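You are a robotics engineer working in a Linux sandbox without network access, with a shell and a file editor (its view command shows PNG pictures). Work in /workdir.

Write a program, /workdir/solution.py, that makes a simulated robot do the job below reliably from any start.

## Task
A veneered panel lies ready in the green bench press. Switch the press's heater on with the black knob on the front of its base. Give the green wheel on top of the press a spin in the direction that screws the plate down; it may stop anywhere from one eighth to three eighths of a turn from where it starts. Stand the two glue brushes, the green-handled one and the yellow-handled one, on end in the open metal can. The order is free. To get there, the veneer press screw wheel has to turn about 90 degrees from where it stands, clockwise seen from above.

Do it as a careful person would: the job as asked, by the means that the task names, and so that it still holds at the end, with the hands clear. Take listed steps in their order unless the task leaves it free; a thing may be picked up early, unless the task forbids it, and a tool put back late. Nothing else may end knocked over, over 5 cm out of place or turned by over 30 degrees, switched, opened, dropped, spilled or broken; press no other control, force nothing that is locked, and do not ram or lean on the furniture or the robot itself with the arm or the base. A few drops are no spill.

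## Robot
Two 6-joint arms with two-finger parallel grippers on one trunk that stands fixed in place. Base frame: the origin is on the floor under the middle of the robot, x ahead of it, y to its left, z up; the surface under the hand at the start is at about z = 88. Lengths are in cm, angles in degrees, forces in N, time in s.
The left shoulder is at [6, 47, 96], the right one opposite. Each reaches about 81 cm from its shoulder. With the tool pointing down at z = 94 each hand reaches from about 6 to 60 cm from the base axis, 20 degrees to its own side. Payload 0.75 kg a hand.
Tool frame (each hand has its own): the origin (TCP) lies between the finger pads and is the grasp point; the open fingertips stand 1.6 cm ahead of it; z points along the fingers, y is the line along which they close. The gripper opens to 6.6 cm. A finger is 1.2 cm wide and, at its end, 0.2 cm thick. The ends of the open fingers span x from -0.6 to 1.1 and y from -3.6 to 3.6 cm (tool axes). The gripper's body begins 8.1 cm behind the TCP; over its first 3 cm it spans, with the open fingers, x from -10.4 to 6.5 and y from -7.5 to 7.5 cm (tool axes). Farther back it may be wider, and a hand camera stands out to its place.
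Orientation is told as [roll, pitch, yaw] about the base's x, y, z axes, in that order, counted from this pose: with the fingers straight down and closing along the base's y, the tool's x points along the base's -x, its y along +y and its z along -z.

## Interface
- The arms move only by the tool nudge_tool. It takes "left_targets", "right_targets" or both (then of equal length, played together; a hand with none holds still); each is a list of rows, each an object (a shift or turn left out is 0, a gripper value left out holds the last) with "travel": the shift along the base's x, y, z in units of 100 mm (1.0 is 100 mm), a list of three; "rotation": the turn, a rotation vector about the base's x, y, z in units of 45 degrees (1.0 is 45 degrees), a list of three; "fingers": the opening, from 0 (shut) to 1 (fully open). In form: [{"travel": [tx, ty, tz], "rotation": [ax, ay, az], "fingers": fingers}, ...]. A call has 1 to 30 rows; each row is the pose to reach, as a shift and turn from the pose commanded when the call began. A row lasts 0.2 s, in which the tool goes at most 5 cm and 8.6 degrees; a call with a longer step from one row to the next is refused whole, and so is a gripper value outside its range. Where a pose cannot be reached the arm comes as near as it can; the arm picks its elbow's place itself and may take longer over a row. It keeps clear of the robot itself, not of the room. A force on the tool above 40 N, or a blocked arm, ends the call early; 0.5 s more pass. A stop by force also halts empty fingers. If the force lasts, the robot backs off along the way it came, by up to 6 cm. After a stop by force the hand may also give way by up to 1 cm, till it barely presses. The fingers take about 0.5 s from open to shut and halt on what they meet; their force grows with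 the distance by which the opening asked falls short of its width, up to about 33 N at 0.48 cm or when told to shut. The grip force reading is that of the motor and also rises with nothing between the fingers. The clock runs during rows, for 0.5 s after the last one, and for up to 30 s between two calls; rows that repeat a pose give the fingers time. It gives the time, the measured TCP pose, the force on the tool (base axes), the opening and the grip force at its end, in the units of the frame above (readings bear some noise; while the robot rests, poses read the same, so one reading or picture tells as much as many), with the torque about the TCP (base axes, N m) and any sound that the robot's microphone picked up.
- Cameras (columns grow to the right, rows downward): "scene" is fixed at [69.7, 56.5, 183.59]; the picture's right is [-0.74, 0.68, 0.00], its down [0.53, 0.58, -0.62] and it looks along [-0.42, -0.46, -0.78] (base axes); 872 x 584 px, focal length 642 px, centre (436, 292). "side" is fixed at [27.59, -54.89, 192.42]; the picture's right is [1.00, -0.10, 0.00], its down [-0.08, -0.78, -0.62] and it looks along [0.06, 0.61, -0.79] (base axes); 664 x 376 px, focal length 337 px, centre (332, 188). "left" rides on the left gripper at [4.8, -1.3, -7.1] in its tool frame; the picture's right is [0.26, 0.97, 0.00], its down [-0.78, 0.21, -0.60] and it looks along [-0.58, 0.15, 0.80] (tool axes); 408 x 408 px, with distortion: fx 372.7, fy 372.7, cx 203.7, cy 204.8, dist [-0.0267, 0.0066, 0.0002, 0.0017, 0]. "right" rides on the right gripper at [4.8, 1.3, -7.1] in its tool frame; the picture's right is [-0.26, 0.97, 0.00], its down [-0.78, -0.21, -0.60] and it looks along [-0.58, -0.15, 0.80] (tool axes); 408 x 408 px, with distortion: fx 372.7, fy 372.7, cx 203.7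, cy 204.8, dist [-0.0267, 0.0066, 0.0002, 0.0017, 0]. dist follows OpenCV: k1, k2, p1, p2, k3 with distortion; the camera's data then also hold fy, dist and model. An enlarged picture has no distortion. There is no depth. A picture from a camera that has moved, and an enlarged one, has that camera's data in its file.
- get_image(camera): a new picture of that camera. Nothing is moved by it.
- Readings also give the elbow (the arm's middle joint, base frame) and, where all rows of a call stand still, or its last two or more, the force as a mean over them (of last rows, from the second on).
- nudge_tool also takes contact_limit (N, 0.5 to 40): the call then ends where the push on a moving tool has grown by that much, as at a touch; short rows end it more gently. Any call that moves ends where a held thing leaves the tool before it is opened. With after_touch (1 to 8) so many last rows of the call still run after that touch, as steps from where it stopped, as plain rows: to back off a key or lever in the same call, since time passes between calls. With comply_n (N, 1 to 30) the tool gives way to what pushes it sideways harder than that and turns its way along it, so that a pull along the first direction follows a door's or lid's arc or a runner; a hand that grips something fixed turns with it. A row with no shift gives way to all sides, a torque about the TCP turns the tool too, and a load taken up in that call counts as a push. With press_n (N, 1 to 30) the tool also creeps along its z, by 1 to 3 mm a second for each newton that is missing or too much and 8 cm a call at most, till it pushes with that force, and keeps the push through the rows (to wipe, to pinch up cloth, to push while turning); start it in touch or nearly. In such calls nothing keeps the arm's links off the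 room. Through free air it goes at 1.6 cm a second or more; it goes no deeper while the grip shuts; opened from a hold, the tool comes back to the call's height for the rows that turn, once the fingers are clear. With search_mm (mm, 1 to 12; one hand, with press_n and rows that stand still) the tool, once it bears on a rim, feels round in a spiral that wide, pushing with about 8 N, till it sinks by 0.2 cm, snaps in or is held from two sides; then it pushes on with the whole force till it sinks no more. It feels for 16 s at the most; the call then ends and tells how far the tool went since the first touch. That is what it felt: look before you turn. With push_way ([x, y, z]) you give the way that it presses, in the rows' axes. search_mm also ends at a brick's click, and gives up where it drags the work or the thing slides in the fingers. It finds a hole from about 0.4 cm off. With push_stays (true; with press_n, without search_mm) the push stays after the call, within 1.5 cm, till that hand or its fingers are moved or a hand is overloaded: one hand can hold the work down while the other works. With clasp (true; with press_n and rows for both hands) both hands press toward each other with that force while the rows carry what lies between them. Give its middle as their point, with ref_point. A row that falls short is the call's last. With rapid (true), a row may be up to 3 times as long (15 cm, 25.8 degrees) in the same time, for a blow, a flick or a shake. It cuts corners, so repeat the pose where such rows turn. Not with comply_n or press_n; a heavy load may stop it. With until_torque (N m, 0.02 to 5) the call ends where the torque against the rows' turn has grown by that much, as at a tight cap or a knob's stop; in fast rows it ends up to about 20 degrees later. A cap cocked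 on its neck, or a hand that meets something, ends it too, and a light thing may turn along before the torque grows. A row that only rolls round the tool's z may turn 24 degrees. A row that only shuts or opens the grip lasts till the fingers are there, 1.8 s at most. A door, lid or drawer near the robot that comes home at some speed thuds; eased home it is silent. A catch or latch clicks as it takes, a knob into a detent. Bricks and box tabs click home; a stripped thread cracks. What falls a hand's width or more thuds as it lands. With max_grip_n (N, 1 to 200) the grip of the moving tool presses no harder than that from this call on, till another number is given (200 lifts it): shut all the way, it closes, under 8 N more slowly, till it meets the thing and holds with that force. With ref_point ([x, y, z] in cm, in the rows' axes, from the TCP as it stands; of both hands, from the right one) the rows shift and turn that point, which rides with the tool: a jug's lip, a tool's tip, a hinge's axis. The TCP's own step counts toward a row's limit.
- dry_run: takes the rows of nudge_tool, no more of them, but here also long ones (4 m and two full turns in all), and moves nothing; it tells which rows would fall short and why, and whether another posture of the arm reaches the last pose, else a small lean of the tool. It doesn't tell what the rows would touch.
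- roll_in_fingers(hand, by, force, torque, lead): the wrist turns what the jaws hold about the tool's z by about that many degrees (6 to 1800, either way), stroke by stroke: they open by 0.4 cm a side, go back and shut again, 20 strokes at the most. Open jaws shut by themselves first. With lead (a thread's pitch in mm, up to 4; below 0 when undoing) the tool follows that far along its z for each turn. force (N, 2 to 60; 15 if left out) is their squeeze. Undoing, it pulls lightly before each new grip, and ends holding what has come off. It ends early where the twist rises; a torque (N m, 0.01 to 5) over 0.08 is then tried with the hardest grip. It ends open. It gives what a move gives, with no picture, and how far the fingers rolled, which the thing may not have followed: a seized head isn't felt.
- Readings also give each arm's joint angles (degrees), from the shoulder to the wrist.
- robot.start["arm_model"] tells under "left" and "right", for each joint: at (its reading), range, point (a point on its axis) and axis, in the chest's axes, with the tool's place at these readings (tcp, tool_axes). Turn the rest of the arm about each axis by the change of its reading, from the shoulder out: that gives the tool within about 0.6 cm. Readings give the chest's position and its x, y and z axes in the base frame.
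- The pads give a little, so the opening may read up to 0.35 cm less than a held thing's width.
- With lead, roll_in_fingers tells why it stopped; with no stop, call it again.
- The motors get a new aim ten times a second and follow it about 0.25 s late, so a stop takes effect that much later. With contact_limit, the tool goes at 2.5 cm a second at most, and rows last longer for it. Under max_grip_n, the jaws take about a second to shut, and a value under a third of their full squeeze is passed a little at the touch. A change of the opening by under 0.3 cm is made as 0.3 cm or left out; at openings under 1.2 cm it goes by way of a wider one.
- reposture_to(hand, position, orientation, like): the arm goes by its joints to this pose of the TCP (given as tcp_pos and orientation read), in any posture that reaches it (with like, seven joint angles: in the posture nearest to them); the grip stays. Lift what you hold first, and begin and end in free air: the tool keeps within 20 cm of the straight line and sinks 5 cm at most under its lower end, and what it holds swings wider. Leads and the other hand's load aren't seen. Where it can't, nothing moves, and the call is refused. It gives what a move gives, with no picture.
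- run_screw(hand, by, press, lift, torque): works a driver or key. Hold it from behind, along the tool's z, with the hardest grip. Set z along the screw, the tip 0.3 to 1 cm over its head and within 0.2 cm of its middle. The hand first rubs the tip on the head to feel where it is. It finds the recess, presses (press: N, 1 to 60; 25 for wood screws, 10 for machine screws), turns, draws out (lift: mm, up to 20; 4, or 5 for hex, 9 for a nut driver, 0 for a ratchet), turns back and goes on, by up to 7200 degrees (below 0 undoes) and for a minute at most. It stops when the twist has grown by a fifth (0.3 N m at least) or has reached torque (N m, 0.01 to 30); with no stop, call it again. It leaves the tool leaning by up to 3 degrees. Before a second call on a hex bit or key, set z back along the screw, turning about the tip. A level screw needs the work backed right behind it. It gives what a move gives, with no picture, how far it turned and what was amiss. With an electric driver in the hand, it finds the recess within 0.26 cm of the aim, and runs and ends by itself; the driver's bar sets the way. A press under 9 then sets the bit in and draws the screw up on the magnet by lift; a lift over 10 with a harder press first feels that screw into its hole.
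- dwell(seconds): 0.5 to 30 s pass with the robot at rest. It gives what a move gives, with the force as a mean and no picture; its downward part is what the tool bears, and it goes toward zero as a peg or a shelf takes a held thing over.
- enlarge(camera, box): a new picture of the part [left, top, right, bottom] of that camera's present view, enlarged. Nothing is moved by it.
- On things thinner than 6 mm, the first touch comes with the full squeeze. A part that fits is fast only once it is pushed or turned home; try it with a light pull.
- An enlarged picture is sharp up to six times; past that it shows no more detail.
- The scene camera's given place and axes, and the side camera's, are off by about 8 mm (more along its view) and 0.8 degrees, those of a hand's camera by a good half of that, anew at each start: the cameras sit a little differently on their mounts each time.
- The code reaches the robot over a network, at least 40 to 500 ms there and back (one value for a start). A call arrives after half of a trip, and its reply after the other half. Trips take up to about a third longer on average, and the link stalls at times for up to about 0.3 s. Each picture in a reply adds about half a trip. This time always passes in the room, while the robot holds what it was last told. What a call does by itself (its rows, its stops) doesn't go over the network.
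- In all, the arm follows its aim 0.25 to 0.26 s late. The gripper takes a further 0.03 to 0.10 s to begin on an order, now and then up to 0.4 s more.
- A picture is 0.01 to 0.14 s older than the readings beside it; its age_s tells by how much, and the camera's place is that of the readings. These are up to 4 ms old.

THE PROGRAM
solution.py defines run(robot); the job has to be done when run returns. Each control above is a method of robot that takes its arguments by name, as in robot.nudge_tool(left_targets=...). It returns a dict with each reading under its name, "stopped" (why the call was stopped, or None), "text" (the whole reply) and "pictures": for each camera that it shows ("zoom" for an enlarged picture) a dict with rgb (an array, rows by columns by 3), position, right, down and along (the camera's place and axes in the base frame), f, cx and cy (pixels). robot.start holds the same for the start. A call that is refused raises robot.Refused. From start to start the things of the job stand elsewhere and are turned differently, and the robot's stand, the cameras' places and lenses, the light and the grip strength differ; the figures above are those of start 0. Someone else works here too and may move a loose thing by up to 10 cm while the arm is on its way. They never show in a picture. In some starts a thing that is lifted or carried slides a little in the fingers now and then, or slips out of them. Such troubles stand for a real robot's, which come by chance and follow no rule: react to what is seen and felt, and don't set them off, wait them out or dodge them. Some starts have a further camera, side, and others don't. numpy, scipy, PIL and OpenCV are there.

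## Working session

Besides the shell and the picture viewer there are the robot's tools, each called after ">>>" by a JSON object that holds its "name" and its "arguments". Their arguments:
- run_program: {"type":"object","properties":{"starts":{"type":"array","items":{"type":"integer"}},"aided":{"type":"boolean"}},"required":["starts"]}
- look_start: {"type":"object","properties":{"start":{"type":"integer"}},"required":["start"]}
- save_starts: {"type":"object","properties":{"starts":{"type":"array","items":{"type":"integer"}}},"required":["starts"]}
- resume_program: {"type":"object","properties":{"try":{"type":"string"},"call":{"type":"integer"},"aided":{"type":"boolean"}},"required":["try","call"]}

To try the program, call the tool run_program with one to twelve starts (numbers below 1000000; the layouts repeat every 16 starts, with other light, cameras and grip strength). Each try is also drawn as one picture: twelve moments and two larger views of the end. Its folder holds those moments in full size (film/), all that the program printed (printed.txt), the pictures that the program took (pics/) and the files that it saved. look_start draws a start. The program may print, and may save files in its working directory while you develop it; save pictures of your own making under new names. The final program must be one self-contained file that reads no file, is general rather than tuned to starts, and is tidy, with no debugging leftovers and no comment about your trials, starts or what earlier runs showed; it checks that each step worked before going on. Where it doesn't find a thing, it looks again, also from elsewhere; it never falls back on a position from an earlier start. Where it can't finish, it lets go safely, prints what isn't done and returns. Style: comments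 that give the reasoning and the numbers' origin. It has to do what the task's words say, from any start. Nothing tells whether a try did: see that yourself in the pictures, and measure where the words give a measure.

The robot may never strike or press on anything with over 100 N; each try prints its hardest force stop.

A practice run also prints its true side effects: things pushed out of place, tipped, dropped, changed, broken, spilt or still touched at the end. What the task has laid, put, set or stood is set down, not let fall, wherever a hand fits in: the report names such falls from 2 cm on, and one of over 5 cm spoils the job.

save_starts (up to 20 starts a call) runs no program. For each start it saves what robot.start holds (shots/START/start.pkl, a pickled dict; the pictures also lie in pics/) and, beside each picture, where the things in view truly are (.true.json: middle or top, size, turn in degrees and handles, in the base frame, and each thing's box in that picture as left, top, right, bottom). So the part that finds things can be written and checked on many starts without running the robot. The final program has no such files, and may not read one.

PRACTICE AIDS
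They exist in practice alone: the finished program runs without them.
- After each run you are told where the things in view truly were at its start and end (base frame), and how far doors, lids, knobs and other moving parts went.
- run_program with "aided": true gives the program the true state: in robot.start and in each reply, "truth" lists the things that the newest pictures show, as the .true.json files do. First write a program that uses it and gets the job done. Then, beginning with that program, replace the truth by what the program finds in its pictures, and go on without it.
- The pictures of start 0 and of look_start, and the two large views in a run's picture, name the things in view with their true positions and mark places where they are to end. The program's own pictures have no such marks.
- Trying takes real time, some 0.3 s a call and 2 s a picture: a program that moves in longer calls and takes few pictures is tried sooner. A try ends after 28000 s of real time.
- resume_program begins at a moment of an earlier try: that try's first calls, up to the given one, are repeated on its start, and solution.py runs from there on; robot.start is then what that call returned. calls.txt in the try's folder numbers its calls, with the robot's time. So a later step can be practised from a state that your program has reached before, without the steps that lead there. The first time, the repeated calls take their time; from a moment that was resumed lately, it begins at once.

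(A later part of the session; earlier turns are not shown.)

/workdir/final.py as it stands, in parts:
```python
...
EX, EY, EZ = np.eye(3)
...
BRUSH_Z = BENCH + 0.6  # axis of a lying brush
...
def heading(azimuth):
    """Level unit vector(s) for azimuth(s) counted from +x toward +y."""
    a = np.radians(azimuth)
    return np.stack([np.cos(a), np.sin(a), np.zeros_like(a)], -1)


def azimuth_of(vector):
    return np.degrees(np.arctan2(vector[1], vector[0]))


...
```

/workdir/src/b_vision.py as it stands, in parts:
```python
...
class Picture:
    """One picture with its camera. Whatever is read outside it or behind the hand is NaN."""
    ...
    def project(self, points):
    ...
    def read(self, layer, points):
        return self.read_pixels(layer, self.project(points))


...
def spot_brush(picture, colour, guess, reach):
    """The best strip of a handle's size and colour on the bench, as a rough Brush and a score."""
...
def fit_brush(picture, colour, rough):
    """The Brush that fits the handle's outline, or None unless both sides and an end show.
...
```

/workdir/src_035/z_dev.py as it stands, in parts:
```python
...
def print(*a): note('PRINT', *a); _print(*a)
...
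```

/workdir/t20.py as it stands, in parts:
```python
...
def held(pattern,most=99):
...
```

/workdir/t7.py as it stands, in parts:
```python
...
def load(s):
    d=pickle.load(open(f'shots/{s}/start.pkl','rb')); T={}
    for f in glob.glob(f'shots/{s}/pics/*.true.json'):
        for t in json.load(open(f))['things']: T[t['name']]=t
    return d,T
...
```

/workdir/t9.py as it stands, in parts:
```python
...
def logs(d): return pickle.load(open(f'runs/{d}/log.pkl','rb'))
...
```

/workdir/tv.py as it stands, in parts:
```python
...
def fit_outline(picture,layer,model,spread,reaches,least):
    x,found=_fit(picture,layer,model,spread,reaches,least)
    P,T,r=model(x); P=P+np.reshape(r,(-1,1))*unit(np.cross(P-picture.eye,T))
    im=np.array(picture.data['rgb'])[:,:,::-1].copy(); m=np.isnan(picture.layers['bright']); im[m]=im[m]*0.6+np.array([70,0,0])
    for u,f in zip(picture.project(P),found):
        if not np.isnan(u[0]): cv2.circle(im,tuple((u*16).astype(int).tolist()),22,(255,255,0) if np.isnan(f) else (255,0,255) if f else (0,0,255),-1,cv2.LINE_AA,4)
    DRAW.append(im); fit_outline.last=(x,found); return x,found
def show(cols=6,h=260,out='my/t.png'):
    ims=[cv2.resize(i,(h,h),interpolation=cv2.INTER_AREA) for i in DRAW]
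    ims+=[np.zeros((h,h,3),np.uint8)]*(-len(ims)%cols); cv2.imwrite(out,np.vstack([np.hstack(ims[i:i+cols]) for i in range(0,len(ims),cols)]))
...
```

```bash
cd /workdir; cat > mg.py <<'E'
import sys,cv2,numpy as np,glob
d=sys.argv[1]; ns=sys.argv[2].split(','); h=int(sys.argv[3]) if len(sys.argv)>3 else 400; cols=int(sys.argv[4]) if len(sys.argv)>4 else 4
ims=[]
for n in ns:
    f=sorted(glob.glob('runs/%s/pics/%03d_*.png'%(d,int(n))))[0]; im=cv2.imread(f); im=cv2.resize(im,(h,h),interpolation=cv2.INTER_AREA)
    cv2.putText(im,n,(4,16),0,0.6,(0,0,255),2); ims.append(im)
ims+=[np.zeros((h,h,3),np.uint8)]*(-len(ims)%cols)
cv2.imwrite('my/t.png',np.vstack([np.hstack(ims[i:i+cols]) for i in range(0,len(ims),cols)]))
E
python3 mg.py 035_start160 112,114,120,122,128,131,136,139 360; sed -n 108,140p runs/035_start160/calls.txt | cut -c1-200; cat runs/035_start160/pics/114_right.json
```

```text
108 187.4 s nudge_tool
109 189.6 s nudge_tool
110 191.6 s nudge_tool
111 191.9 s get_image
112 195.5 s nudge_tool
113 195.8 s get_image
114 197.2 s nudge_tool
115 198.6 s nudge_tool
116 200.8 s nudge_tool
117 203.1 s nudge_tool
118 205.2 s nudge_tool
119 205.4 s get_image
120 208.8 s nudge_tool
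121 209.1 s get_image
122 210.5 s nudge_tool
123 211.9 s nudge_tool
124 214.1 s nudge_tool
125 216.2 s nudge_tool
126 216.4 s get_image
127 219.8 s nudge_tool
128 220.1 s get_image
129 221.5 s nudge_tool
130 222.9 s nudge_tool
131 225.1 s nudge_tool
132 227.2 s nudge_tool
133 227.4 s get_image
134 230.9 s nudge_tool
135 231.2 s get_image
136 232.7 s nudge_tool
137 234.1 s nudge_tool
138 236.3 s nudge_tool
139 238.3 s nudge_tool
140 238.6 s get_image
{"position": [13.5, -30.28, 110.61], "right": [0.1407, 0.9874, 0.0728], "down": [0.5381, -0.1379, 0.8316], "along": [0.831, -0.0778, -0.5507], "f": 372.7, "cx": 203.7, "cy": 204.8, "fy": 372.7, "dist": [-0.0267, 0.0066, 0.0002, 0.0017, 0], "model": "radial", "age_s": 0.036}
```

View /workdir/my/t.png

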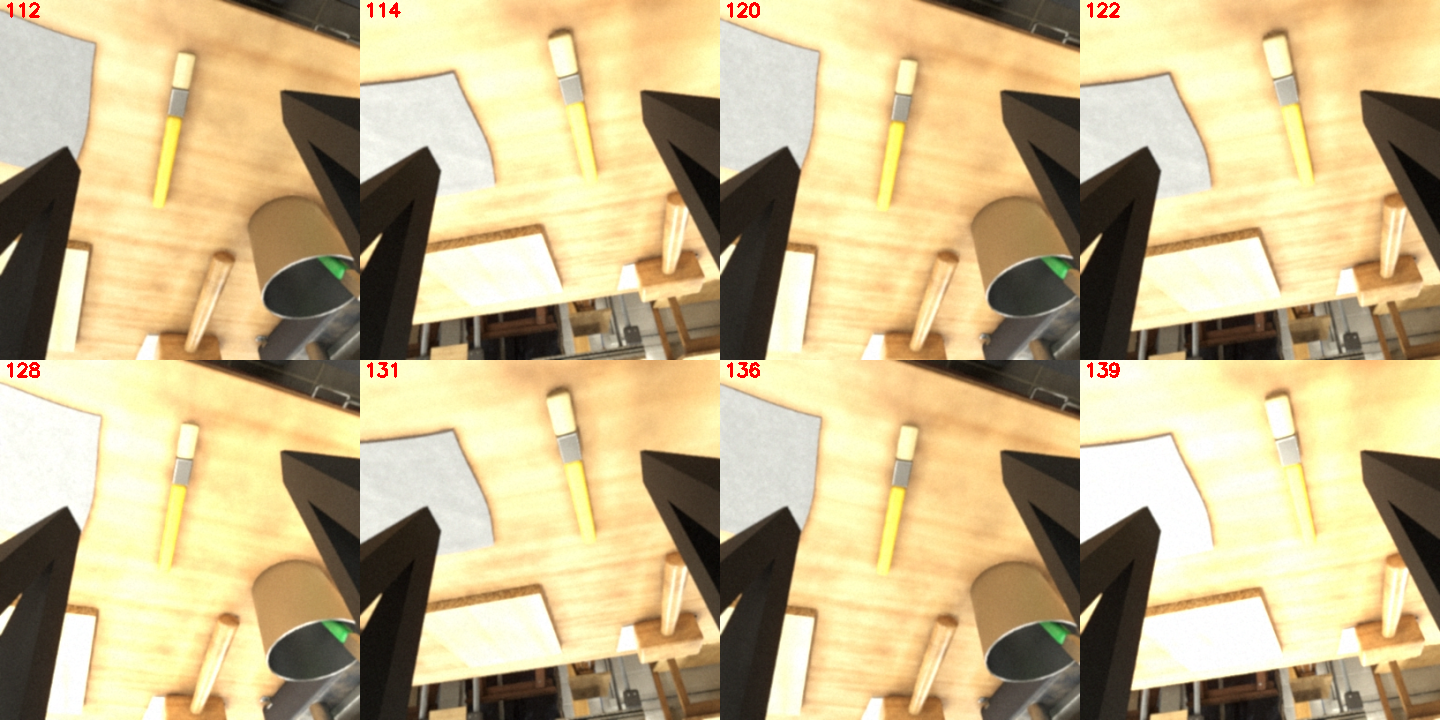

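```bash
cd /workdir; cat > t34.py <<'E'
exec(open('tv.py').read())
import glob,json
def ld(f):
    d=json.load(open(f[:-4]+'.json')); d['rgb']=cv2.imread(f)[:,:,::-1].copy(); return d
for n in (112,114,122,128,131,139,148,156,163,171):
    p=Picture(ld('runs/035_start160/pics/%03d_right.png'%n))
    r,s=spot_brush(p,'yellow',np.array([35.7,-27.2,BRUSH_Z]),8)
    b=fit_brush(p,'yellow',r)
    x,found=fit_outline.last
    pts=r.centre+(-3)*r.way+np.arange(-2,2.01,0.4)[:,None]*np.cross(EZ,r.way)
    px=p.project(pts).round().astype(int)
    print(n,r.centre,round(azimuth_of(r.way)),'%.2f'%s,b is not None,np.nansum(found[:16]),np.nansum(found[16:32]),np.nansum(found[32:38]),np.nansum(found[38:]), p.read('yellow',pts))
    print('   ',[tuple(int(c) for c in p.data['rgb'][v,u]) for u,v in px[[0,3,5,7,10]]])
show(6,240)
E
python3 t34.py
```

```text
112 [ 37.18 -28.95  88.6 ] -172 0.41 True 16.0 16.0 3.0 6.0 [0.36 0.36 0.35 0.38 0.87 0.79 0.71 0.64 0.6  0.38 0.35]
    [(248, 204, 137), (207, 160, 103), (255, 251, 104), (255, 255, 128), (255, 220, 152)]
114 [ 38.08 -27.75  88.6 ] -172 0.19 False 5.0 2.0 0.0 0.0 [0.31 0.34 0.34 0.35 0.51 0.6  0.37 0.32 0.44 0.38 0.34]
    [(255, 249, 179), (255, 213, 146), (255, 255, 130), (255, 254, 181), (255, 241, 166)]
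122 [ 38.08 -27.75  88.6 ] -172 0.21 False 4.0 3.0 0.0 0.0 [0.31 0.34 0.35 0.37 0.47 0.67 0.4  0.34 0.4  0.39 0.34]
    [(250, 238, 170), (251, 206, 138), (255, 253, 119), (255, 255, 178), (255, 237, 164)]
128 [ 36.88 -28.95  88.6 ] -172 0.26 True 16.0 14.0 0.0 6.0 [0.35 0.36 0.37 0.36 0.72 0.6  0.51 0.51 0.62 0.39 0.33]
    [(255, 249, 171), (255, 206, 139), (254, 254, 134), (255, 255, 144), (255, 255, 179)]
131 [ 38.08 -27.75  88.6 ] -172 0.20 False 5.0 3.0 0.0 0.0 [0.31 0.33 0.34 0.36 0.42 0.68 0.42 0.37 0.41 0.39 0.33]
    [(255, 243, 174), (254, 206, 139), (255, 246, 111), (254, 254, 171), (254, 231, 162)]
139 [ 33.25 -27.3   88.6 ] -180 0.20 False 2.0 5.0 0.0 0.0 [0.13 0.17 0.2  0.28 0.32 0.36 0.82 0.34 0.26 0.21 0.39]
    [(255, 255, 223), (253, 255, 186), (255, 229, 155), (254, 255, 178), (254, 255, 168)]
148 [ 38.08 -27.75  88.6 ] -172 0.19 False 4.0 3.0 0.0 0.0 [0.32 0.34 0.35 0.36 0.54 0.57 0.35 0.3  0.41 0.37 0.32]
    [(255, 251, 179), (255, 211, 142), (255, 253, 133), (255, 255, 182), (254, 248, 176)]
156 [ 38.08 -27.75  88.6 ] -172 0.19 False 4.0 3.0 0.0 0.0 [0.29 0.33 0.35 0.37 0.48 0.62 0.34 0.28 0.37 0.39 0.32]
    [(253, 253, 187), (255, 226, 152), (255, 255, 138), (255, 255, 190), (255, 252, 180)]
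163 [ 38.08 -27.75  88.6 ] -172 0.19 False 4.0 3.0 0.0 0.0 [0.3  0.35 0.36 0.35 0.49 0.6  0.33 0.29 0.38 0.38 0.34]
    [(255, 255, 185), (253, 216, 147), (255, 253, 124), (253, 255, 186), (250, 242, 168)]
171 [ 38.08 -27.75  88.6 ] -172 0.19 False 4.0 3.0 0.0 0.0 [0.31 0.35 0.37 0.35 0.46 0.63 0.34 0.3  0.39 0.39 0.32]
    [(253, 252, 180), (255, 214, 146), (255, 252, 127), (255, 255, 184), (255, 251, 178)]
```

View /workdir/my/t.png

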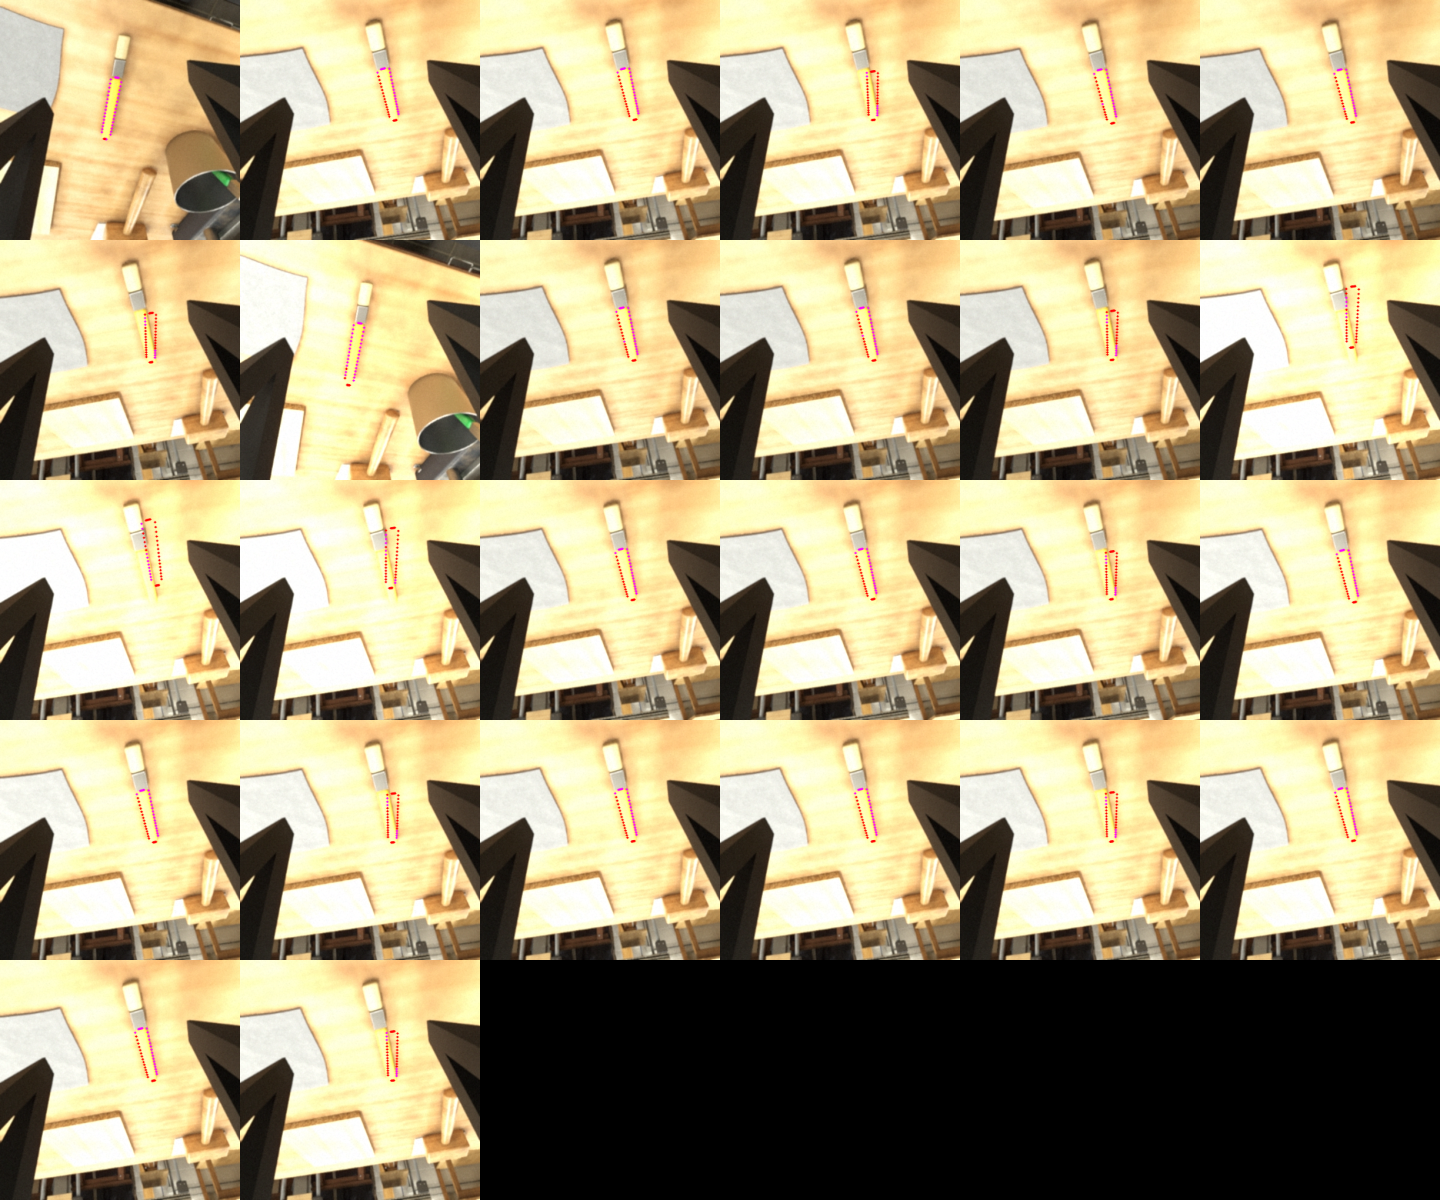

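```bash
cd /workdir; cat runs/035_start163/printed.txt; ls runs/035_start163/pics | grep png | tr '\n' ' '; echo; ls runs/035_start164/pics | grep png | tr '\n' ' '
```

```text
Trouble in standing the green brush in the can: it does not lie where it was seen
Trouble in standing the green brush in the can: it cannot be brought into the can
Trouble in standing the green brush in the can: it is not seen on the bench
Trouble in standing the green brush in the can: it is not seen on the bench
Trouble in standing the yellow brush in the can: the fingers missed it
Trouble in standing the yellow brush in the can: stopped in row 5 (right hand): the force on the tool passed its limit at 40 N (the readings are from after the stop); the commanded pose is now the measured one
Trouble in standing the yellow brush in the can: stopped in row 5 (right hand): the force on the tool passed its limit at 40 N (the readings are from after the stop); the commanded pose is now the measured one
Trouble in standing the yellow brush in the can: stopped in row 5 (right hand): the force on the tool passed its limit at 40 N (the readings are from after the stop); the commanded pose is now the measured one
Trouble in standing the green brush in the can: it is not seen on the bench
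Trouble in standing the green brush in the can: it is not seen on the bench
Trouble in standing the green brush in the can: it is not seen on the bench
Trouble in standing the green brush in the can: it is not seen on the bench
Trouble in standing the yellow brush in the can: stopped in row 5 (right hand): the force on the tool passed its limit at 40 N (the readings are from after the stop); the commanded pose is now the measured one
Trouble in standing the yellow brush in the can: stopped in row 5 (right hand): the force on the tool passed its limit at 40 N (the readings are from after the stop); the commanded pose is now the measured one
Trouble in standing the yellow brush in the can: stopped in row 5 (right hand): the force on the tool passed its limit at 40 N (the readings are from after the stop); the commanded pose is now the measured one
Trouble in standing the yellow brush in the can: stopped in row 5 (right hand): the force on the tool passed its limit at 40 N (the readings are from after the stop); the commanded pose is now the measured one
Not done: standing the green brush in the can, standing the yellow brush in the can
000_left.png 000_right.png 000_scene.png 000_side.png 001_scene.png 002_side.png 003_scene.png 004_side.png 006_left.png 009_left.png 020_scene.png 021_side.png 023_left.png 025_left.png 028_left.png 030_left.png 032_left.png 035_left.png 037_left.png 044_left.png 049_scene.png 050_side.png 053_right.png 055_right.png 058_right.png 060_right.png 066_right.png 069_right.png 071_right.png 073_right.png 080_right.png 090_right.png 092_right.png 098_right.png 111_right.png 113_right.png 120_right.png 131_right.png 133_right.png 140_right.png 151_right.png 153_right.png 160_right.png 171_right.png 173_right.png 180_right.png 190_right.png 192_right.png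 199_right.png 209_right.png 211_right.png 217_right.png 239_right.png 241_scene.png 242_side.png 244_right.png 246_right.png 248_right.png 250_right.png 252_right.png 255_right.png 257_right.png 259_right.png 263_scene.png 264_side.png 266_right.png 268_right.png 270_right.png 272_right.png 275_right.png 277_right.png 279_right.png 281_right.png 286_right.png 289_right.png 291_right.png 293_right.png 295_right.png 308_right.png 310_right.png 312_right.png 317_right.png 319_right.png 321_right.png 327_right.png 329_right.png 331_right.png 337_scene.png 338_side.png 340_right.png 342_right.png 344_right.png 346_right.png 348_right.png 350_right.png 352_right.png 355_right.png 359_scene.png 360_side.png 362_right.png 364_right.png 366_right.png 368_right.png 370_right.png 372_right.png 374_right.png 376_right.png 381_scene.png 382_side.png 384_right.png 386_right.png 388_right.png 390_right.png 392_right.png 394_right.png 396_right.png 398_right.png 403_scene.png 404_side.png 406_right.png 408_right.png 410_right.png 412_right.png 414_right.png 416_right.png 418_right.png 420_right.png 426_right.png 428_right.png 430_right.png 435_right.png 437_right.png 439_right.png 444_right.png 447_right.png 449_right.png 454_right.png 456_right.png 458_right.png 
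000_left.png 000_right.png 000_scene.png 000_side.png 001_scene.png 002_side.png 003_scene.png 004_side.png 006_left.png 009_left.png 020_scene.png 021_side.png 023_left.png 025_left.png 028_left.png 030_left.png 032_left.png 035_left.png 037_left.png 044_left.png 049_scene.png 050_side.png 053_right.png 056_right.png 058_right.png 060_right.png 065_right.png 077_right.png 079_right.png 087_right.png 104_right.png 108_right.png 110_right.png 113_right.png 115_right.png 121_right.png 123_right.png 125_right.png 127_right.png 132_right.png 138_right.png 141_right.png 146_right.png 149_right.png 151_right.png 153_right.png 157_right.png 167_right.png 169_right.png 176_right.png 192_right.png 
```

View /workdir/runs/035_start163/film.png

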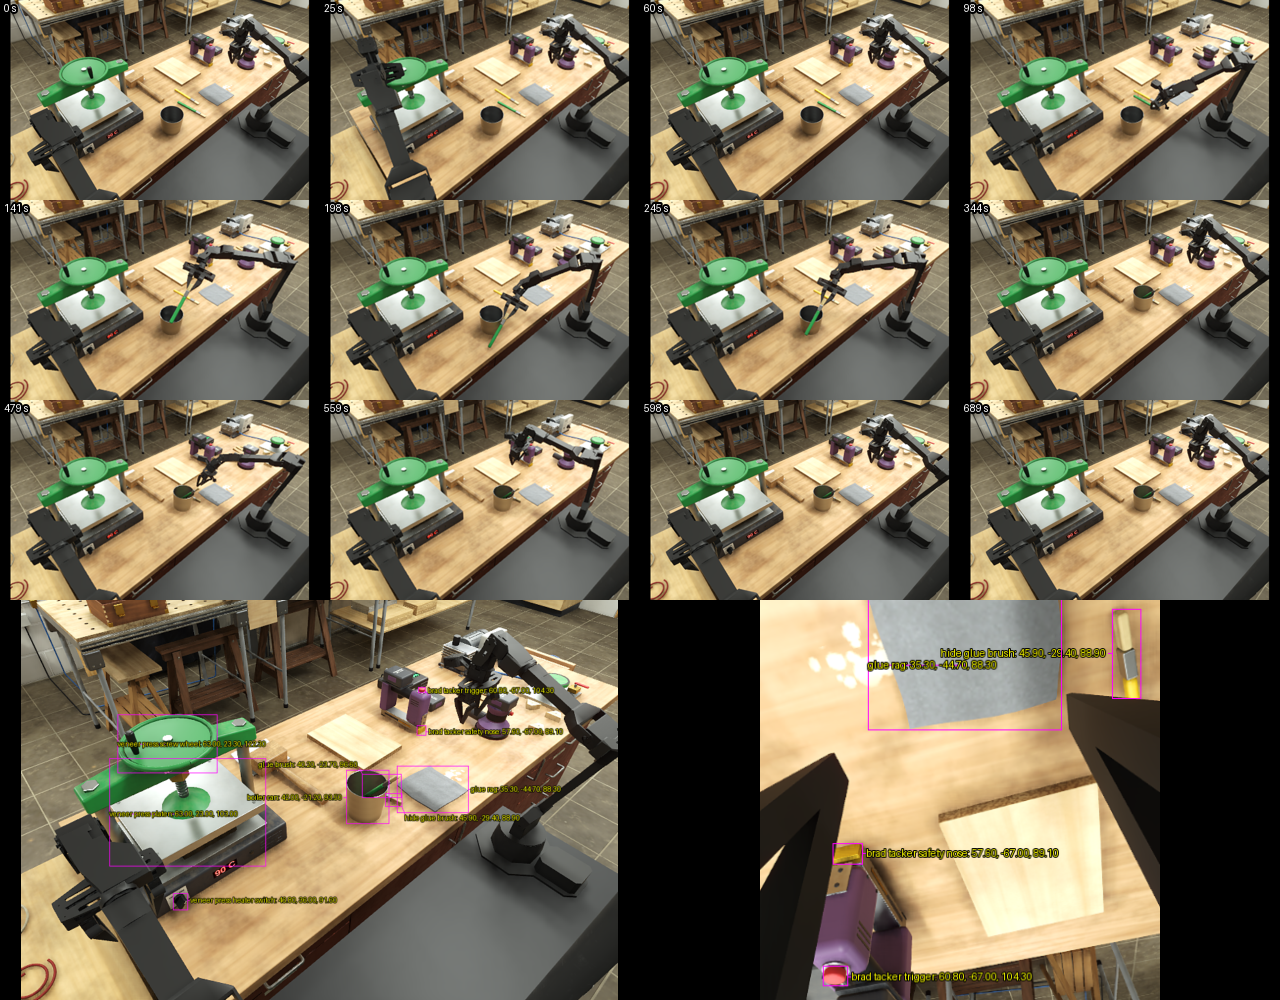

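```bash
cd /workdir; python3 mg.py 035_start163 53,55,58,60,66,69,71,73,80,90,92,98,111,113,120,131,133,140,209,211,217,239,244,246 240 6; sed -n '73,135p;205,240p' runs/035_start163/calls.txt | awk '{printf "%s:%s:%s ", $1,$2,substr($4,1,1)}'
```

```text
73:111.9:n 74:112.1:g 75:114.3:n 76:114.4:g 77:116.7:n 78:119.0:n 79:121.3:n 80:123.0:n 81:123.2:g 82:125.1:n 83:126.3:n 84:128.6:n 85:130.8:n 86:133.1:n 87:135.3:n 88:137.6:n 89:141.2:n 90:143.0:n 91:143.2:g 92:145.0:n 93:145.2:g 94:147.5:n 95:149.7:n 96:152.0:n 97:154.2:n 98:155.5:n 99:155.6:g 100:157.1:n 101:158.5:n 102:160.7:n 103:163.2:n 104:165.5:n 105:167.8:n 106:171.2:n 107:173.0:n 108:173.2:g 109:175.0:n 110:175.2:g 111:177.5:n 112:179.7:n 113:182.0:n 114:184.2:n 115:185.7:n 116:185.8:g 117:187.3:n 118:188.6:n 119:190.9:n 120:193.1:n 121:195.3:n 122:197.6:n 123:201.1:n 124:202.8:n 125:203.0:g 126:204.8:n 127:204.9:g 128:207.3:n 129:209.5:n 130:211.8:n 131:214.0:n 132:215.5:n 133:215.6:g 134:217.3:n 135:218.6:n 205:343.7:n 206:343.8:g 207:344.1:g 208:348.6:n 209:348.7:g 210:350.7:n 211:350.8:g 212:352.6:n 213:352.8:g 214:355.4:n 215:355.6:g 216:359.3:n 217:359.4:g 218:362.1:n 219:362.3:g 220:365.5:n 221:365.6:g 222:368.8:n 223:368.9:g 224:371.3:n 225:373.3:n 226:375.4:n 227:375.5:g 228:375.8:g 229:381.4:n 230:381.5:g 231:386.0:n 232:386.1:g 233:390.5:n 234:390.6:g 235:393.6:n 236:393.8:g 237:397.9:n 238:398.0:g 239:400.9:n 240:401.0:g 
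```

View /workdir/my/t.png

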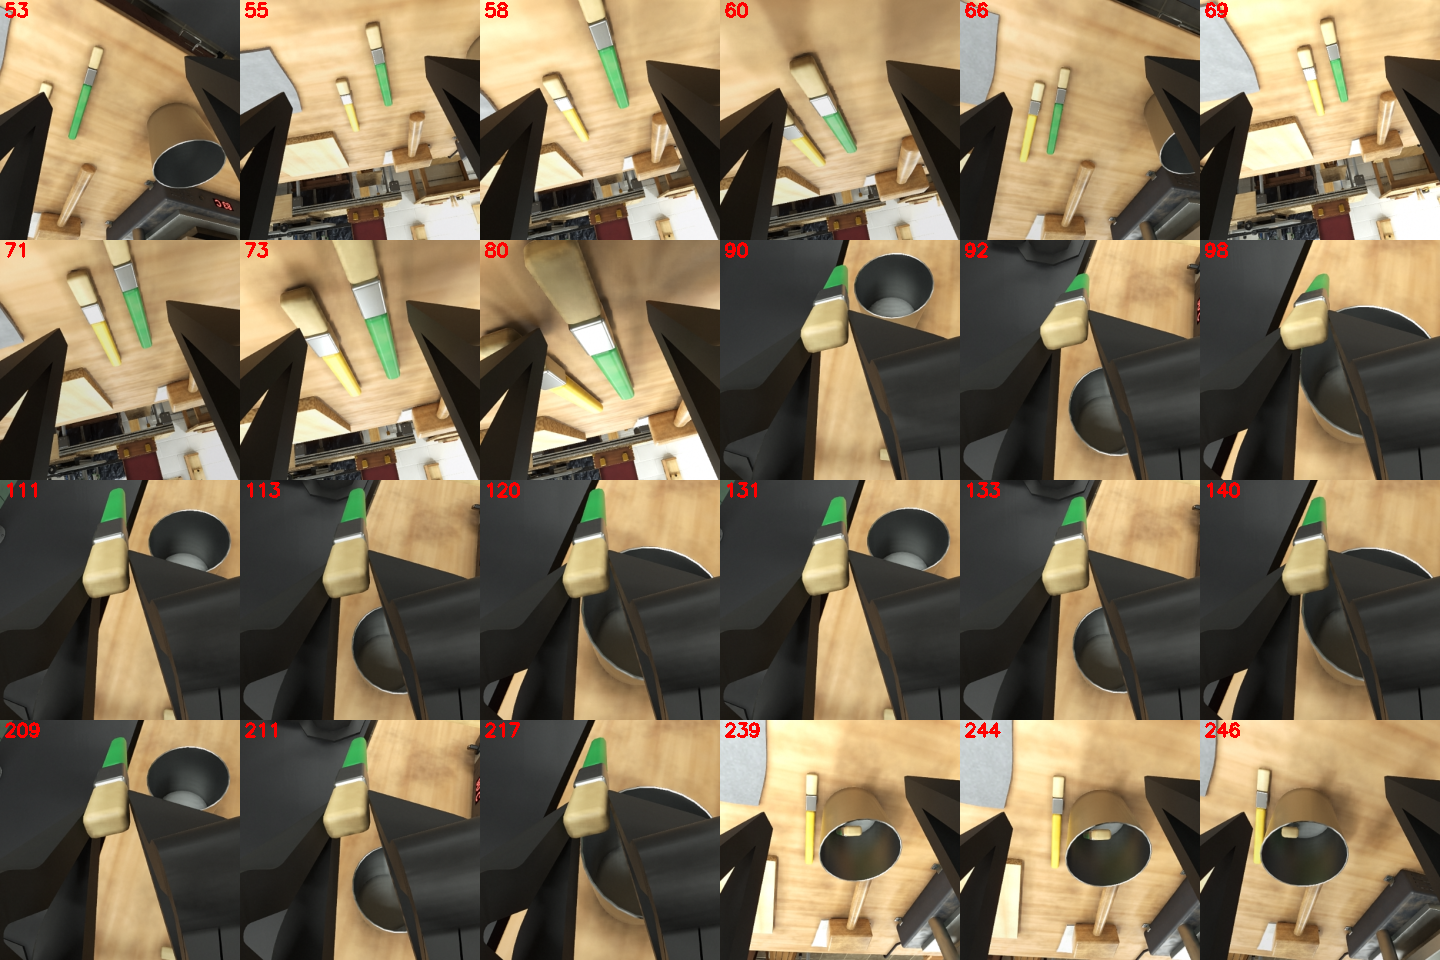

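```bash
cd /workdir; cat t9.py; grep -l look_past t*.py; ls -d runs/*/log.pkl | wc -l; cat t22.py | head -50; grep -n "def spot_can" -A22 src/d_job.py
```

```text
exec(open('tv.py').read())
exec(open('src/c_arm.py').read())
def pic(e):
    p=Picture(e['data'],e['pose'][1]@e['shift'])
    for pts in (finger_points(e['w'],1),finger_points(e['w'],-1),e['load']):
        if len(pts): p.hide(carried(e['pose'],pts))
    return p
def logs(d): return pickle.load(open(f'runs/{d}/log.pkl','rb'))
if __name__=='__main__':
  L=logs('014_start0')
  for h in (0.75,0.79,0.83,0.87):
    HANDLE_HALF['yellow']=h; o=''
    for e in L:
        if e['n'] in (62,64,66,68):
            b,ends=fit_brush(pic(e),'yellow',Brush(np.array([35.4,-27.7,89]),heading(187)) if e['n']>62 else Brush(np.array([37.2,-29,88.6]),heading(184)))
            o+=str(b.centre)+' %.3f '%fit_outline.last[0][5]
    print(h,o)
  # bench edge
  import meas
  for s in (0,2,5,15):
    c=meas.cam(f'shots/{s}/pics/000_scene') if False else None
  c=meas.cam('start0/pics/000_scene')
  for u in ((280,165),(650,495),(60,8),(490,583)):
    r=meas.ray(c,u); print(c['position']+r*(88-c['position'][2])/r[2])
t19.py
t20.py
t22.py
63
exec(open('t9.py').read().split("if __name__")[0])
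import glob,os,re
for d in sorted(glob.glob('runs/%s_*'%sys.argv[1])):
    L=logs(d[5:]); T=open(d+'/trace.txt').read()
    for i,e in enumerate(L):
        if e['by']!='let_go': continue
        pre=T[:T.index('\n#%d '%e['n'])]
        colour=re.findall(r'look_past_brush (\w+)',pre)[-1]; n={'green':'glue brush','yellow':'hide glue brush'}[colour]
        g=re.findall(r'Grip\(sign=(-?\d), length=([\d.]+), tilt=(-?\d+)',pre)[-1]; est=re.findall(r'look_past_brush.*?([-\d.]+)\)*\n',pre)[-1]
        az,plan=re.findall(r'aim -> az (\S+) .*centre-can \[(.*?)\]',pre)[-1]; az=float(az); plan=np.array([float(x) for x in plan.split()]+[0]); o=unit(plan); f=heading(az)
        t=e['truth'][n]; can=np.array(e['truth']['boiler can']['centre']); can0=np.array(L[i-2]['truth']['boiler can']['centre']); c=np.array(t['centre'])-can0
        nxt=[x for x in L[i+1:] if x['by']=='see_into_can']
        z=nxt[0]['truth'][n]['centre'][2] if nxt else 0
        print(d[9:],colour[0],g,est,'az %.0f side %.0f'%(az,wrap(azimuth_of(o)-az)),'out %.1f fwd %.1f'%(c@o,(c-plan)@f),'push %.1f'%level_distance(can,can0),'tilt',t['tilt'],'yaw-az %.0f'%wrap(t['yaw']-az),'-> z',z,'q',e['q'].round())
29:def spot_can(pictures, room):
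30-    """Search all over the bench within reach for the can's dark mouth, and note its rough place."""
31-    can = agreed([find_circle(picture, "dark", np.array([48.0, -5.0, CAN_TOP]), 36,
32-                              CAN_MOUTH - 0.5, CAN_MOUTH + 0.2)
33-                  for picture in pictures.values()], 0.55)
34-    if can is not None:
35-        room.move_can(can)
36-
37-
38-def spot_things(arm, room):
39-    """Rough places of the press and the can, which the arms have to keep clear of."""
40-    for pictures in overviews(arm, room):
41-        if room.wheel is None:
42-            room.wheel = agreed([spot_wheel(picture) for picture in pictures.values()], 0.3)
43-        if room.can is None:
44-            spot_can(pictures, room)
45-        if room.wheel is not None and room.can is not None:
46-            return
47-    raise Trouble("the press is not seen" if room.wheel is None else "the can is not seen")
48-
49-
50-# --------------------------------------------------------------------------------- the wheel
51-
```

```bash
cd /workdir; python3 - <<'E'
import pickle,glob,collections
for f in sorted(glob.glob('runs/*/log.pkl')):
    try: L=pickle.load(open(f,'rb'))
    except Exception as e: print(f,e); continue
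    if L and 'by' in L[0]:
        c=collections.Counter(e['by'] for e in L)
        print(f.split('/')[1],c.get('look_past_brush',0),c.get('see_again',0),end=' | ')
print()
print({k:v for k,v in L[-1].items() if k!='data'})
E
```

```text
012_start0 0 0 | 012_start9 0 0 | 013_start15 0 0 | 013_start2 0 0 | 013_start5 0 0 | 014_start0 0 0 | 015_start0 0 0 | 015_start2 0 0 | 015_start4 0 0 | 016_start0 4 0 | 016_start4 26 0 | 016_start6 8 0 | 016_start9 8 0 | 017_start1 6 8 | 017_start10 9 15 | 017_start12 133 44 | 017_start7 6 8 | 018_start45 6 11 | 018_start46 6 11 | 018_start67 6 8 | 018_start68 6 8 | 018_start72 3 11 | 018_start74 6 8 | 018_start75 9 15 | 018_start76 6 8 | 019_start101 6 8 | 019_start102 6 8 | 019_start103 6 8 | 019_start105 6 11 | 019_start110 7 8 | 019_start111 6 8 | 019_start96 6 15 | 019_start97 6 8 | 019_start98 10 10 | 019_start99 6 12 | 020_start103 6 11 | 020_start111 6 16 | 020_start116 6 8 | 020_start120 6 8 | 020_start122 6 8 | 020_start124 6 8 | 020_start97 6 12 | 020_start98 6 8 | 025_start128 6 11 | 025_start129 6 16 | 025_start130 6 12 | 025_start132 20 12 | 025_start133 6 8 | 025_start135 6 8 | 033_start135 6 8 | 033_start143 6 12 | 033_start150 6 11 | 034_start131 7 11 | 034_start136 6 8 | 034_start145 6 8 | 
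{'n': 136, 'side': 'right', 'pose': (array([ 47.07, -12.95, 123.86]), array([[ 0.21408063,  0.9331512 ,  0.28878766],
       [ 0.44682074, -0.35644743,  0.82054643],
       [ 0.86863151, -0.04662678, -0.49325981]])), 'w': 6.59, 'shift': array([ 0.75921197,  0.20189781, -1.1105762 ]), 'load': array([], shape=(0, 3), dtype=float64), 'truth': {'veneer press heater switch': {'name': 'veneer press heater switch', 'centre': [56.8, 36.0, 91.6], 'handles': [[56.0, 36.0, 91.6]], 'moves': 'turns', 'axis': [1.0, 0.0, 0.0], 'pivot': [58.0, 36.0, 91.6], 'now': 87.8, 'shut_open': [0.0, 90.0]}, 'veneer press screw wheel': {'name': 'veneer press screw wheel', 'centre': [72.9, 23.3, 122.3], 'handles': [[71.5, 30.0, 126.1]], 'moves': 'turns', 'axis': [0.0, 0.0, -1.0], 'pivot': [73.0, 23.0, 121.5], 'now': 78.0, 'shut_open': [0.0, 1800.0]}, 'glue brush': {'name': 'glue brush', 'centre': [47.4, -1.8, 96.2], 'size': [19.5, 1.6, 1.2], 'yaw': 54.0, 'tilt': 131, 'foot_top_z': [88.4, 103.9]}, 'boiler can': {'name': 'boiler can', 'centre': [48.0, 0.4, 93.5], 'size': [12.0, 11.4, 11.0], 'yaw': -1.0, 'tilt': 0, 'foot_top_z': [88.0, 99.0]}, 'hide glue brush': {'name': 'hide glue brush', 'centre': [47.5, 4.7, 98.1], 'size': [19.5, 1.8, 1.2], 'yaw': 120.0, 'tilt': 91, 'foot_top_z': [88.4, 107.9]}, 'glue rag': {'name': 'glue rag', 'centre': [45.3, -44.7, 88.3], 'corners': [[37.7, -36.8, 88.4], [36.9, -52.5, 88.4], [52.6, -53.0, 88.3], [53.4, -37.3, 88.3]], 'top_z': 88.5, 'own_corners': [[36.9, -52.5, 88.4], [52.6, -53.0, 88.3], [53.4, -37.3, 88.3], [37.7, -36.8, 88.4]], 'lies_open': 1.0}, 'veneer press platen': {'name': 'veneer press platen', 'centre': [73.0, 23.0, 103.0], 'moves': 'slides', 'axis': [0.0, 0.0, -1.0], 'now': 0.17, 'shut_open': [0.0, 4.0]}, 'laid-up veneer panel': {'name': 'laid-up veneer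 panel', 'centre': [73.0, 23.0, 97.4], 'size': [20.2, 15.2, 1.8], 'yaw': 0.0, 'tilt': 0, 'foot_top_z': [96.5, 98.3]}, 'tack cloth': {'name': 'tack cloth', 'centre': [46.2, 73.3, 80.3], 'corners': [[53.6, 82.3, 80.3], [37.0, 80.5, 80.4], [38.6, 63.9, 80.4], [55.2, 65.7, 80.4]], 'top_z': 80.5, 'own_corners': [[38.6, 63.9, 80.4], [55.2, 65.7, 80.4], [53.6, 82.3, 80.3], [37.0, 80.5, 80.4]], 'lies_open': 1.0}, 'rubber clamping cord': {'name': 'rubber clamping cord', 'centre': [67.5, 70.7, 80.3], 'corners': [[65.4, 75.2, 80.3], [63.4, 68.4, 80.3], [70.8, 65.9, 80.3], [71.7, 73.6, 80.3]], 'top_z': 80.3}, 'wooden mallet': {'name': 'wooden mallet', 'centre': [76.9, -13.0, 91.2], 'size': [30.7, 11.5, 6.1], 'yaw': 5.0, 'tilt': 1, 'foot_top_z': [87.9, 94.4], 'handles': [[70.1, -13.6, 89.9]]}, 'plywood back panel': {'name': 'plywood back panel', 'centre': [79.0, -43.0, 88.9], 'size': [28.0, 20.0, 1.8], 'yaw': 2.0, 'tilt': 0, 'foot_top_z': [88.0, 89.8]}, 'brad tacker safety nose': {'name': 'brad tacker safety nose', 'centre': [67.6, -67.0, 89.1], 'moves': 'slides', 'axis': [0.0, 0.0, 1.0], 'now': -0.0, 'shut_open': [0.0, 0.4]}, 'brad tacker trigger': {'name': 'brad tacker trigger', 'centre': [70.8, -67.0, 104.3], 'handles': [[70.8, -67.0, 104.8]], 'moves': 'slides', 'axis': [0.0, 0.0, -1.0], 'now': -0.0, 'shut_open': [0.0, 0.4]}}, 'q': array([ 26.5,   9.6,  62.7,  42.5,  63.5, 135.3]), 'by': 'see_into_can'}
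```

```bash
cd /workdir; cat > t35.py <<'E'
exec(open('t9.py').read().split("if __name__")[0])
exec(open('src/d_job.py').read()); exec(open('src/e_brush.py').read())
import glob,os,re,json
D=[]
for d in sorted(glob.glob('runs/*/log.pkl')):
    d=d.split('/')[1]
    if d<'017': continue
    L=logs(d); T=open('runs/'+d+'/trace.txt').read()
    for e in L:
        if e['by']!='look_past_brush': continue
        i=T.index('\n#%d '%e['n']); pre=T[:i]
        m=re.findall(r'look_past_brush (\w+) -> \(?([-\d.]+),? \(?([-\d.]+)',T[i:i+900])
        if not m: continue
        colour=m[0][0]; n={'green':'glue brush','yellow':'hide glue brush'}[colour]
        g=re.findall(r'Grip\(sign=(-?\d), length=([\d.]+), tilt=(-?\d+)',pre)[-1]
        t=e['truth'][n]
        w=heading(t['yaw'])*np.cos(np.radians(t['tilt']))+EZ*np.sin(np.radians(t['tilt']))
        D.append(dict(run=d,n=e['n'],colour=colour,sign=int(g[0]),length=float(g[1]),tilt0=int(g[2]),prior=float(m[0][1]),old=float(m[0][2]),data=e['data'],pose=e['pose'],shift=e['shift'],w=e['w'],truth=t))
print(len(D))
for x in D[:6]+D[-6:]: print({k:v for k,v in x.items() if k not in('data','pose','shift')})
pickle.dump(D,open('my/held.pkl','wb'))
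import collections
print(collections.Counter((x['colour'],x['sign'],x['length'],x['tilt0']) for x in D))
print(sorted(round(x['old']-x['tilt0']) for x in D))
E
python3 t35.py; cat t20.py | head -40
```

```text
182
{'run': '017_start1', 'n': 24, 'colour': 'green', 'sign': -1, 'length': 14.5, 'tilt0': 20, 'prior': 20.0, 'old': 16.5, 'w': 1.47, 'truth': {'name': 'glue brush', 'centre': [40.1, -12.9, 113.7], 'size': [19.5, 1.6, 1.2], 'yaw': -112.0, 'tilt': 69, 'foot_top_z': [104.4, 123.1]}}
{'run': '017_start1', 'n': 69, 'colour': 'yellow', 'sign': 1, 'length': 16.5, 'tilt0': 20, 'prior': 20.0, 'old': 18.5, 'w': 1.5, 'truth': {'name': 'hide glue brush', 'centre': [36.6, -12.2, 112.7], 'size': [19.5, 1.8, 1.2], 'yaw': 58.0, 'tilt': 67, 'foot_top_z': [103.5, 122.0]}}
{'run': '017_start10', 'n': 23, 'colour': 'green', 'sign': 1, 'length': 14.5, 'tilt0': 30, 'prior': 30.0, 'old': 61.5, 'w': 1.48, 'truth': {'name': 'glue brush', 'centre': [38.7, -8.2, 111.6], 'size': [19.5, 1.6, 1.2], 'yaw': 55.0, 'tilt': 84, 'foot_top_z': [101.8, 121.4]}}
{'run': '017_start10', 'n': 102, 'colour': 'green', 'sign': -1, 'length': 14.5, 'tilt0': 30, 'prior': 30.0, 'old': 30.0, 'w': 1.51, 'truth': {'name': 'glue brush', 'centre': [39.2, -7.7, 112.1], 'size': [19.5, 1.6, 1.2], 'yaw': -131.0, 'tilt': 84, 'foot_top_z': [102.3, 121.9]}}
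{'run': '017_start10', 'n': 104, 'colour': 'green', 'sign': -1, 'length': 14.5, 'tilt0': 30, 'prior': 30.0, 'old': 30.0, 'w': 1.51, 'truth': {'name': 'glue brush', 'centre': [52.5, -8.6, 114.1], 'size': [19.5, 1.6, 1.2], 'yaw': -57.0, 'tilt': 93, 'foot_top_z': [104.3, 123.9]}}
{'run': '017_start10', 'n': 108, 'colour': 'green', 'sign': -1, 'length': 14.5, 'tilt0': 30, 'prior': 30.0, 'old': 30.0, 'w': 1.51, 'truth': {'name': 'glue brush', 'centre': [53.3, -8.4, 102.7], 'size': [19.5, 1.6, 1.2], 'yaw': -56.0, 'tilt': 93, 'foot_top_z': [93.0, 112.5]}}
{'run': '034_start136', 'n': 114, 'colour': 'yellow', 'sign': 1, 'length': 14.5, 'tilt0': 20, 'prior': 20.0, 'old': 20.0, 'w': 1.49, 'truth': {'name': 'hide glue brush', 'centre': [40.3, -15.0, 113.5], 'size': [19.5, 1.8, 1.2], 'yaw': -171.0, 'tilt': 89, 'foot_top_z': [103.8, 123.2]}}
{'run': '034_start136', 'n': 120, 'colour': 'yellow', 'sign': 1, 'length': 14.5, 'tilt0': 20, 'prior': 20.0, 'old': 20.0, 'w': 1.49, 'truth': {'name': 'hide glue brush', 'centre': [40.3, -15.0, 102.1], 'size': [19.5, 1.8, 1.2], 'yaw': -167.0, 'tilt': 90, 'foot_top_z': [92.4, 111.8]}}
{'run': '034_start145', 'n': 63, 'colour': 'green', 'sign': -1, 'length': 14.5, 'tilt0': 20, 'prior': 20.0, 'old': 15.5, 'w': 1.48, 'truth': {'name': 'glue brush', 'centre': [42.4, -15.8, 114.8], 'size': [19.5, 1.6, 1.2], 'yaw': -92.0, 'tilt': 71, 'foot_top_z': [105.4, 124.3]}}
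{'run': '034_start145', 'n': 113, 'colour': 'yellow', 'sign': 1, 'length': 14.5, 'tilt0': 20, 'prior': 20.0, 'old': 20.0, 'w': 1.48, 'truth': {'name': 'hide glue brush', 'centre': [30.9, -1.1, 114.5], 'size': [19.5, 1.8, 1.2], 'yaw': 24.0, 'tilt': 68, 'foot_top_z': [105.3, 123.8]}}
{'run': '034_start145', 'n': 115, 'colour': 'yellow', 'sign': 1, 'length': 14.5, 'tilt0': 20, 'prior': 20.0, 'old': 20.0, 'w': 1.48, 'truth': {'name': 'hide glue brush', 'centre': [48.0, 3.2, 112.6], 'size': [19.5, 1.8, 1.2], 'yaw': 89.0, 'tilt': 85, 'foot_top_z': [102.8, 122.4]}}
{'run': '034_start145', 'n': 119, 'colour': 'yellow', 'sign': 1, 'length': 14.5, 'tilt0': 20, 'prior': 20.0, 'old': 20.0, 'w': 1.48, 'truth': {'name': 'hide glue brush', 'centre': [48.9, 2.6, 102.1], 'size': [19.5, 1.8, 1.2], 'yaw': 99.0, 'tilt': 87, 'foot_top_z': [92.4, 111.9]}}
Counter({('yellow', 1, 14.5, 20): 79, ('green', 1, 14.5, 20): 21, ('green', -1, 14.5, 30): 18, ('yellow', -1, 14.5, 20): 11, ('green', -1, 14.5, 20): 9, ('green', 1, 14.5, 30): 9, ('green', 1, 14.5, 10): 7, ('yellow', 1, 14.5, 10): 7, ('yellow', -1, 14.5, 30): 6, ('yellow', 1, 16.5, 20): 4, ('yellow', 1, 14.5, 30): 4, ('green', 1, 16.5, 10): 3, ('green', -1, 14.5, 10): 2, ('yellow', 1, 16.5, 30): 1, ('green', 1, 16.5, 30): 1})
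[-12, -8, -4, -4, -4, -4, -4, -4, -2, -2, -2, -2, -2, -2, -2, -2, 0, 0, 0, 0, 0, 0, 0, 0, 0, 0, 0, 0, 0, 0, 0, 0, 0, 0, 0, 0, 0, 0, 0, 0, 0, 0, 0, 0, 0, 0, 0, 0, 0, 0, 0, 0, 0, 0, 0, 0, 0, 0, 0, 0, 0, 0, 0, 0, 0, 0, 0, 0, 0, 0, 0, 0, 0, 0, 0, 0, 0, 0, 0, 0, 0, 0, 0, 0, 0, 0, 0, 0, 0, 0, 0, 0, 0, 0, 0, 0, 0, 0, 0, 0, 0, 0, 0, 0, 0, 0, 0, 0, 0, 0, 0, 0, 0, 0, 0, 0, 0, 0, 0, 0, 0, 0, 0, 0, 0, 0, 0, 0, 0, 0, 0, 0, 0, 0, 0, 0, 0, 0, 0, 0, 0, 0, 0, 0, 2, 2, 2, 2, 2, 2, 2, 2, 2, 2, 2, 2, 4, 4, 4, 4, 4, 4, 4, 6, 6, 6, 6, 6, 6, 6, 8, 8, 8, 8, 8, 8, 8, 8, 8, 8, 10, 32]
exec(open('t9.py').read().split("if __name__")[0])
import glob,os,re
def held(pattern,most=99):
    for d in sorted(glob.glob('runs/%s'%pattern)):
        if not os.path.exists(d+'/log.pkl'): continue
        grips={}; n=0; colour=None; g=None
        for line in open(d+'/trace.txt'):
            m=re.match(r'#(\d+)',line)
            if m: n=int(m[1]); grips[n]=(colour,g)
            m=re.search(r'fit_brush (\w+)',line)
            if m: colour=m[1]
            m=re.search(r'plan_grip -> Grip\(sign=(-?\d), length=([\d.]+), tilt=(-?\d+)',line)
            if m: g=(int(m[1]),float(m[2]),int(m[3]))
        k=0
        for e in logs(d[5:]):
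            if len(e['load']) and 0.6<e['w']<2.4 and e['by'] in('look_past_brush','stand_brush') and k<most:
                k+=1; e['colour'],e['grip']=grips[e['n']]; e['run']=d[5:]; yield e
def bare(e):
    p=Picture(e['data'],e['pose'][1]@e['shift'])
    for s in (1,-1): p.hide(carried(e['pose'],finger_points(e['w'],s)))
    return p
if __name__=='__main__':
  rows=[]
  for e in held(sys.argv[1],int(sys.argv[2])):
    sign,length,tilt=e['grip']; p=Picture(e['data'],e['pose'][1]@e['shift'])
    for k,ch in enumerate('bgr'): p.layers[ch]=np.ascontiguousarray(np.asarray(e['data']['rgb'],np.float32)[:,:,2-k])
    tilts=tilt+np.arange(-45.0,60.0,0.5); end=[length-6.5*(sign>0),0,0.5]
    P=np.array([PAD-turn(EY*t)@end for t in tilts])+np.linspace(-2.2,2.2,30)[:,None,None]*EY
    im=np.nan_to_num(np.stack([p.read(ch,carried(e['pose'],P)) for ch in 'bgr'],-1))
    im=(255*(im/255)**0.7).astype(np.uint8); im=np.ascontiguousarray(im); im[:4,90]=(0,0,255); im[-4:,90]=(0,0,255)
    im=cv2.resize(im,None,fx=1.5,fy=1.6); cv2.putText(im,'%s#%d'%(e['run'].replace('_start','/')[1:],e['n']),(225,10),0,0.33,(255,255,255),1); rows.append(im)
  rows+=[rows[0]*0]*(-len(rows)%4); cv2.imwrite('my/t.png',np.vstack([np.hstack(rows[i:i+4]) for i in range(0,len(rows),4)])); print(len(rows))
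```

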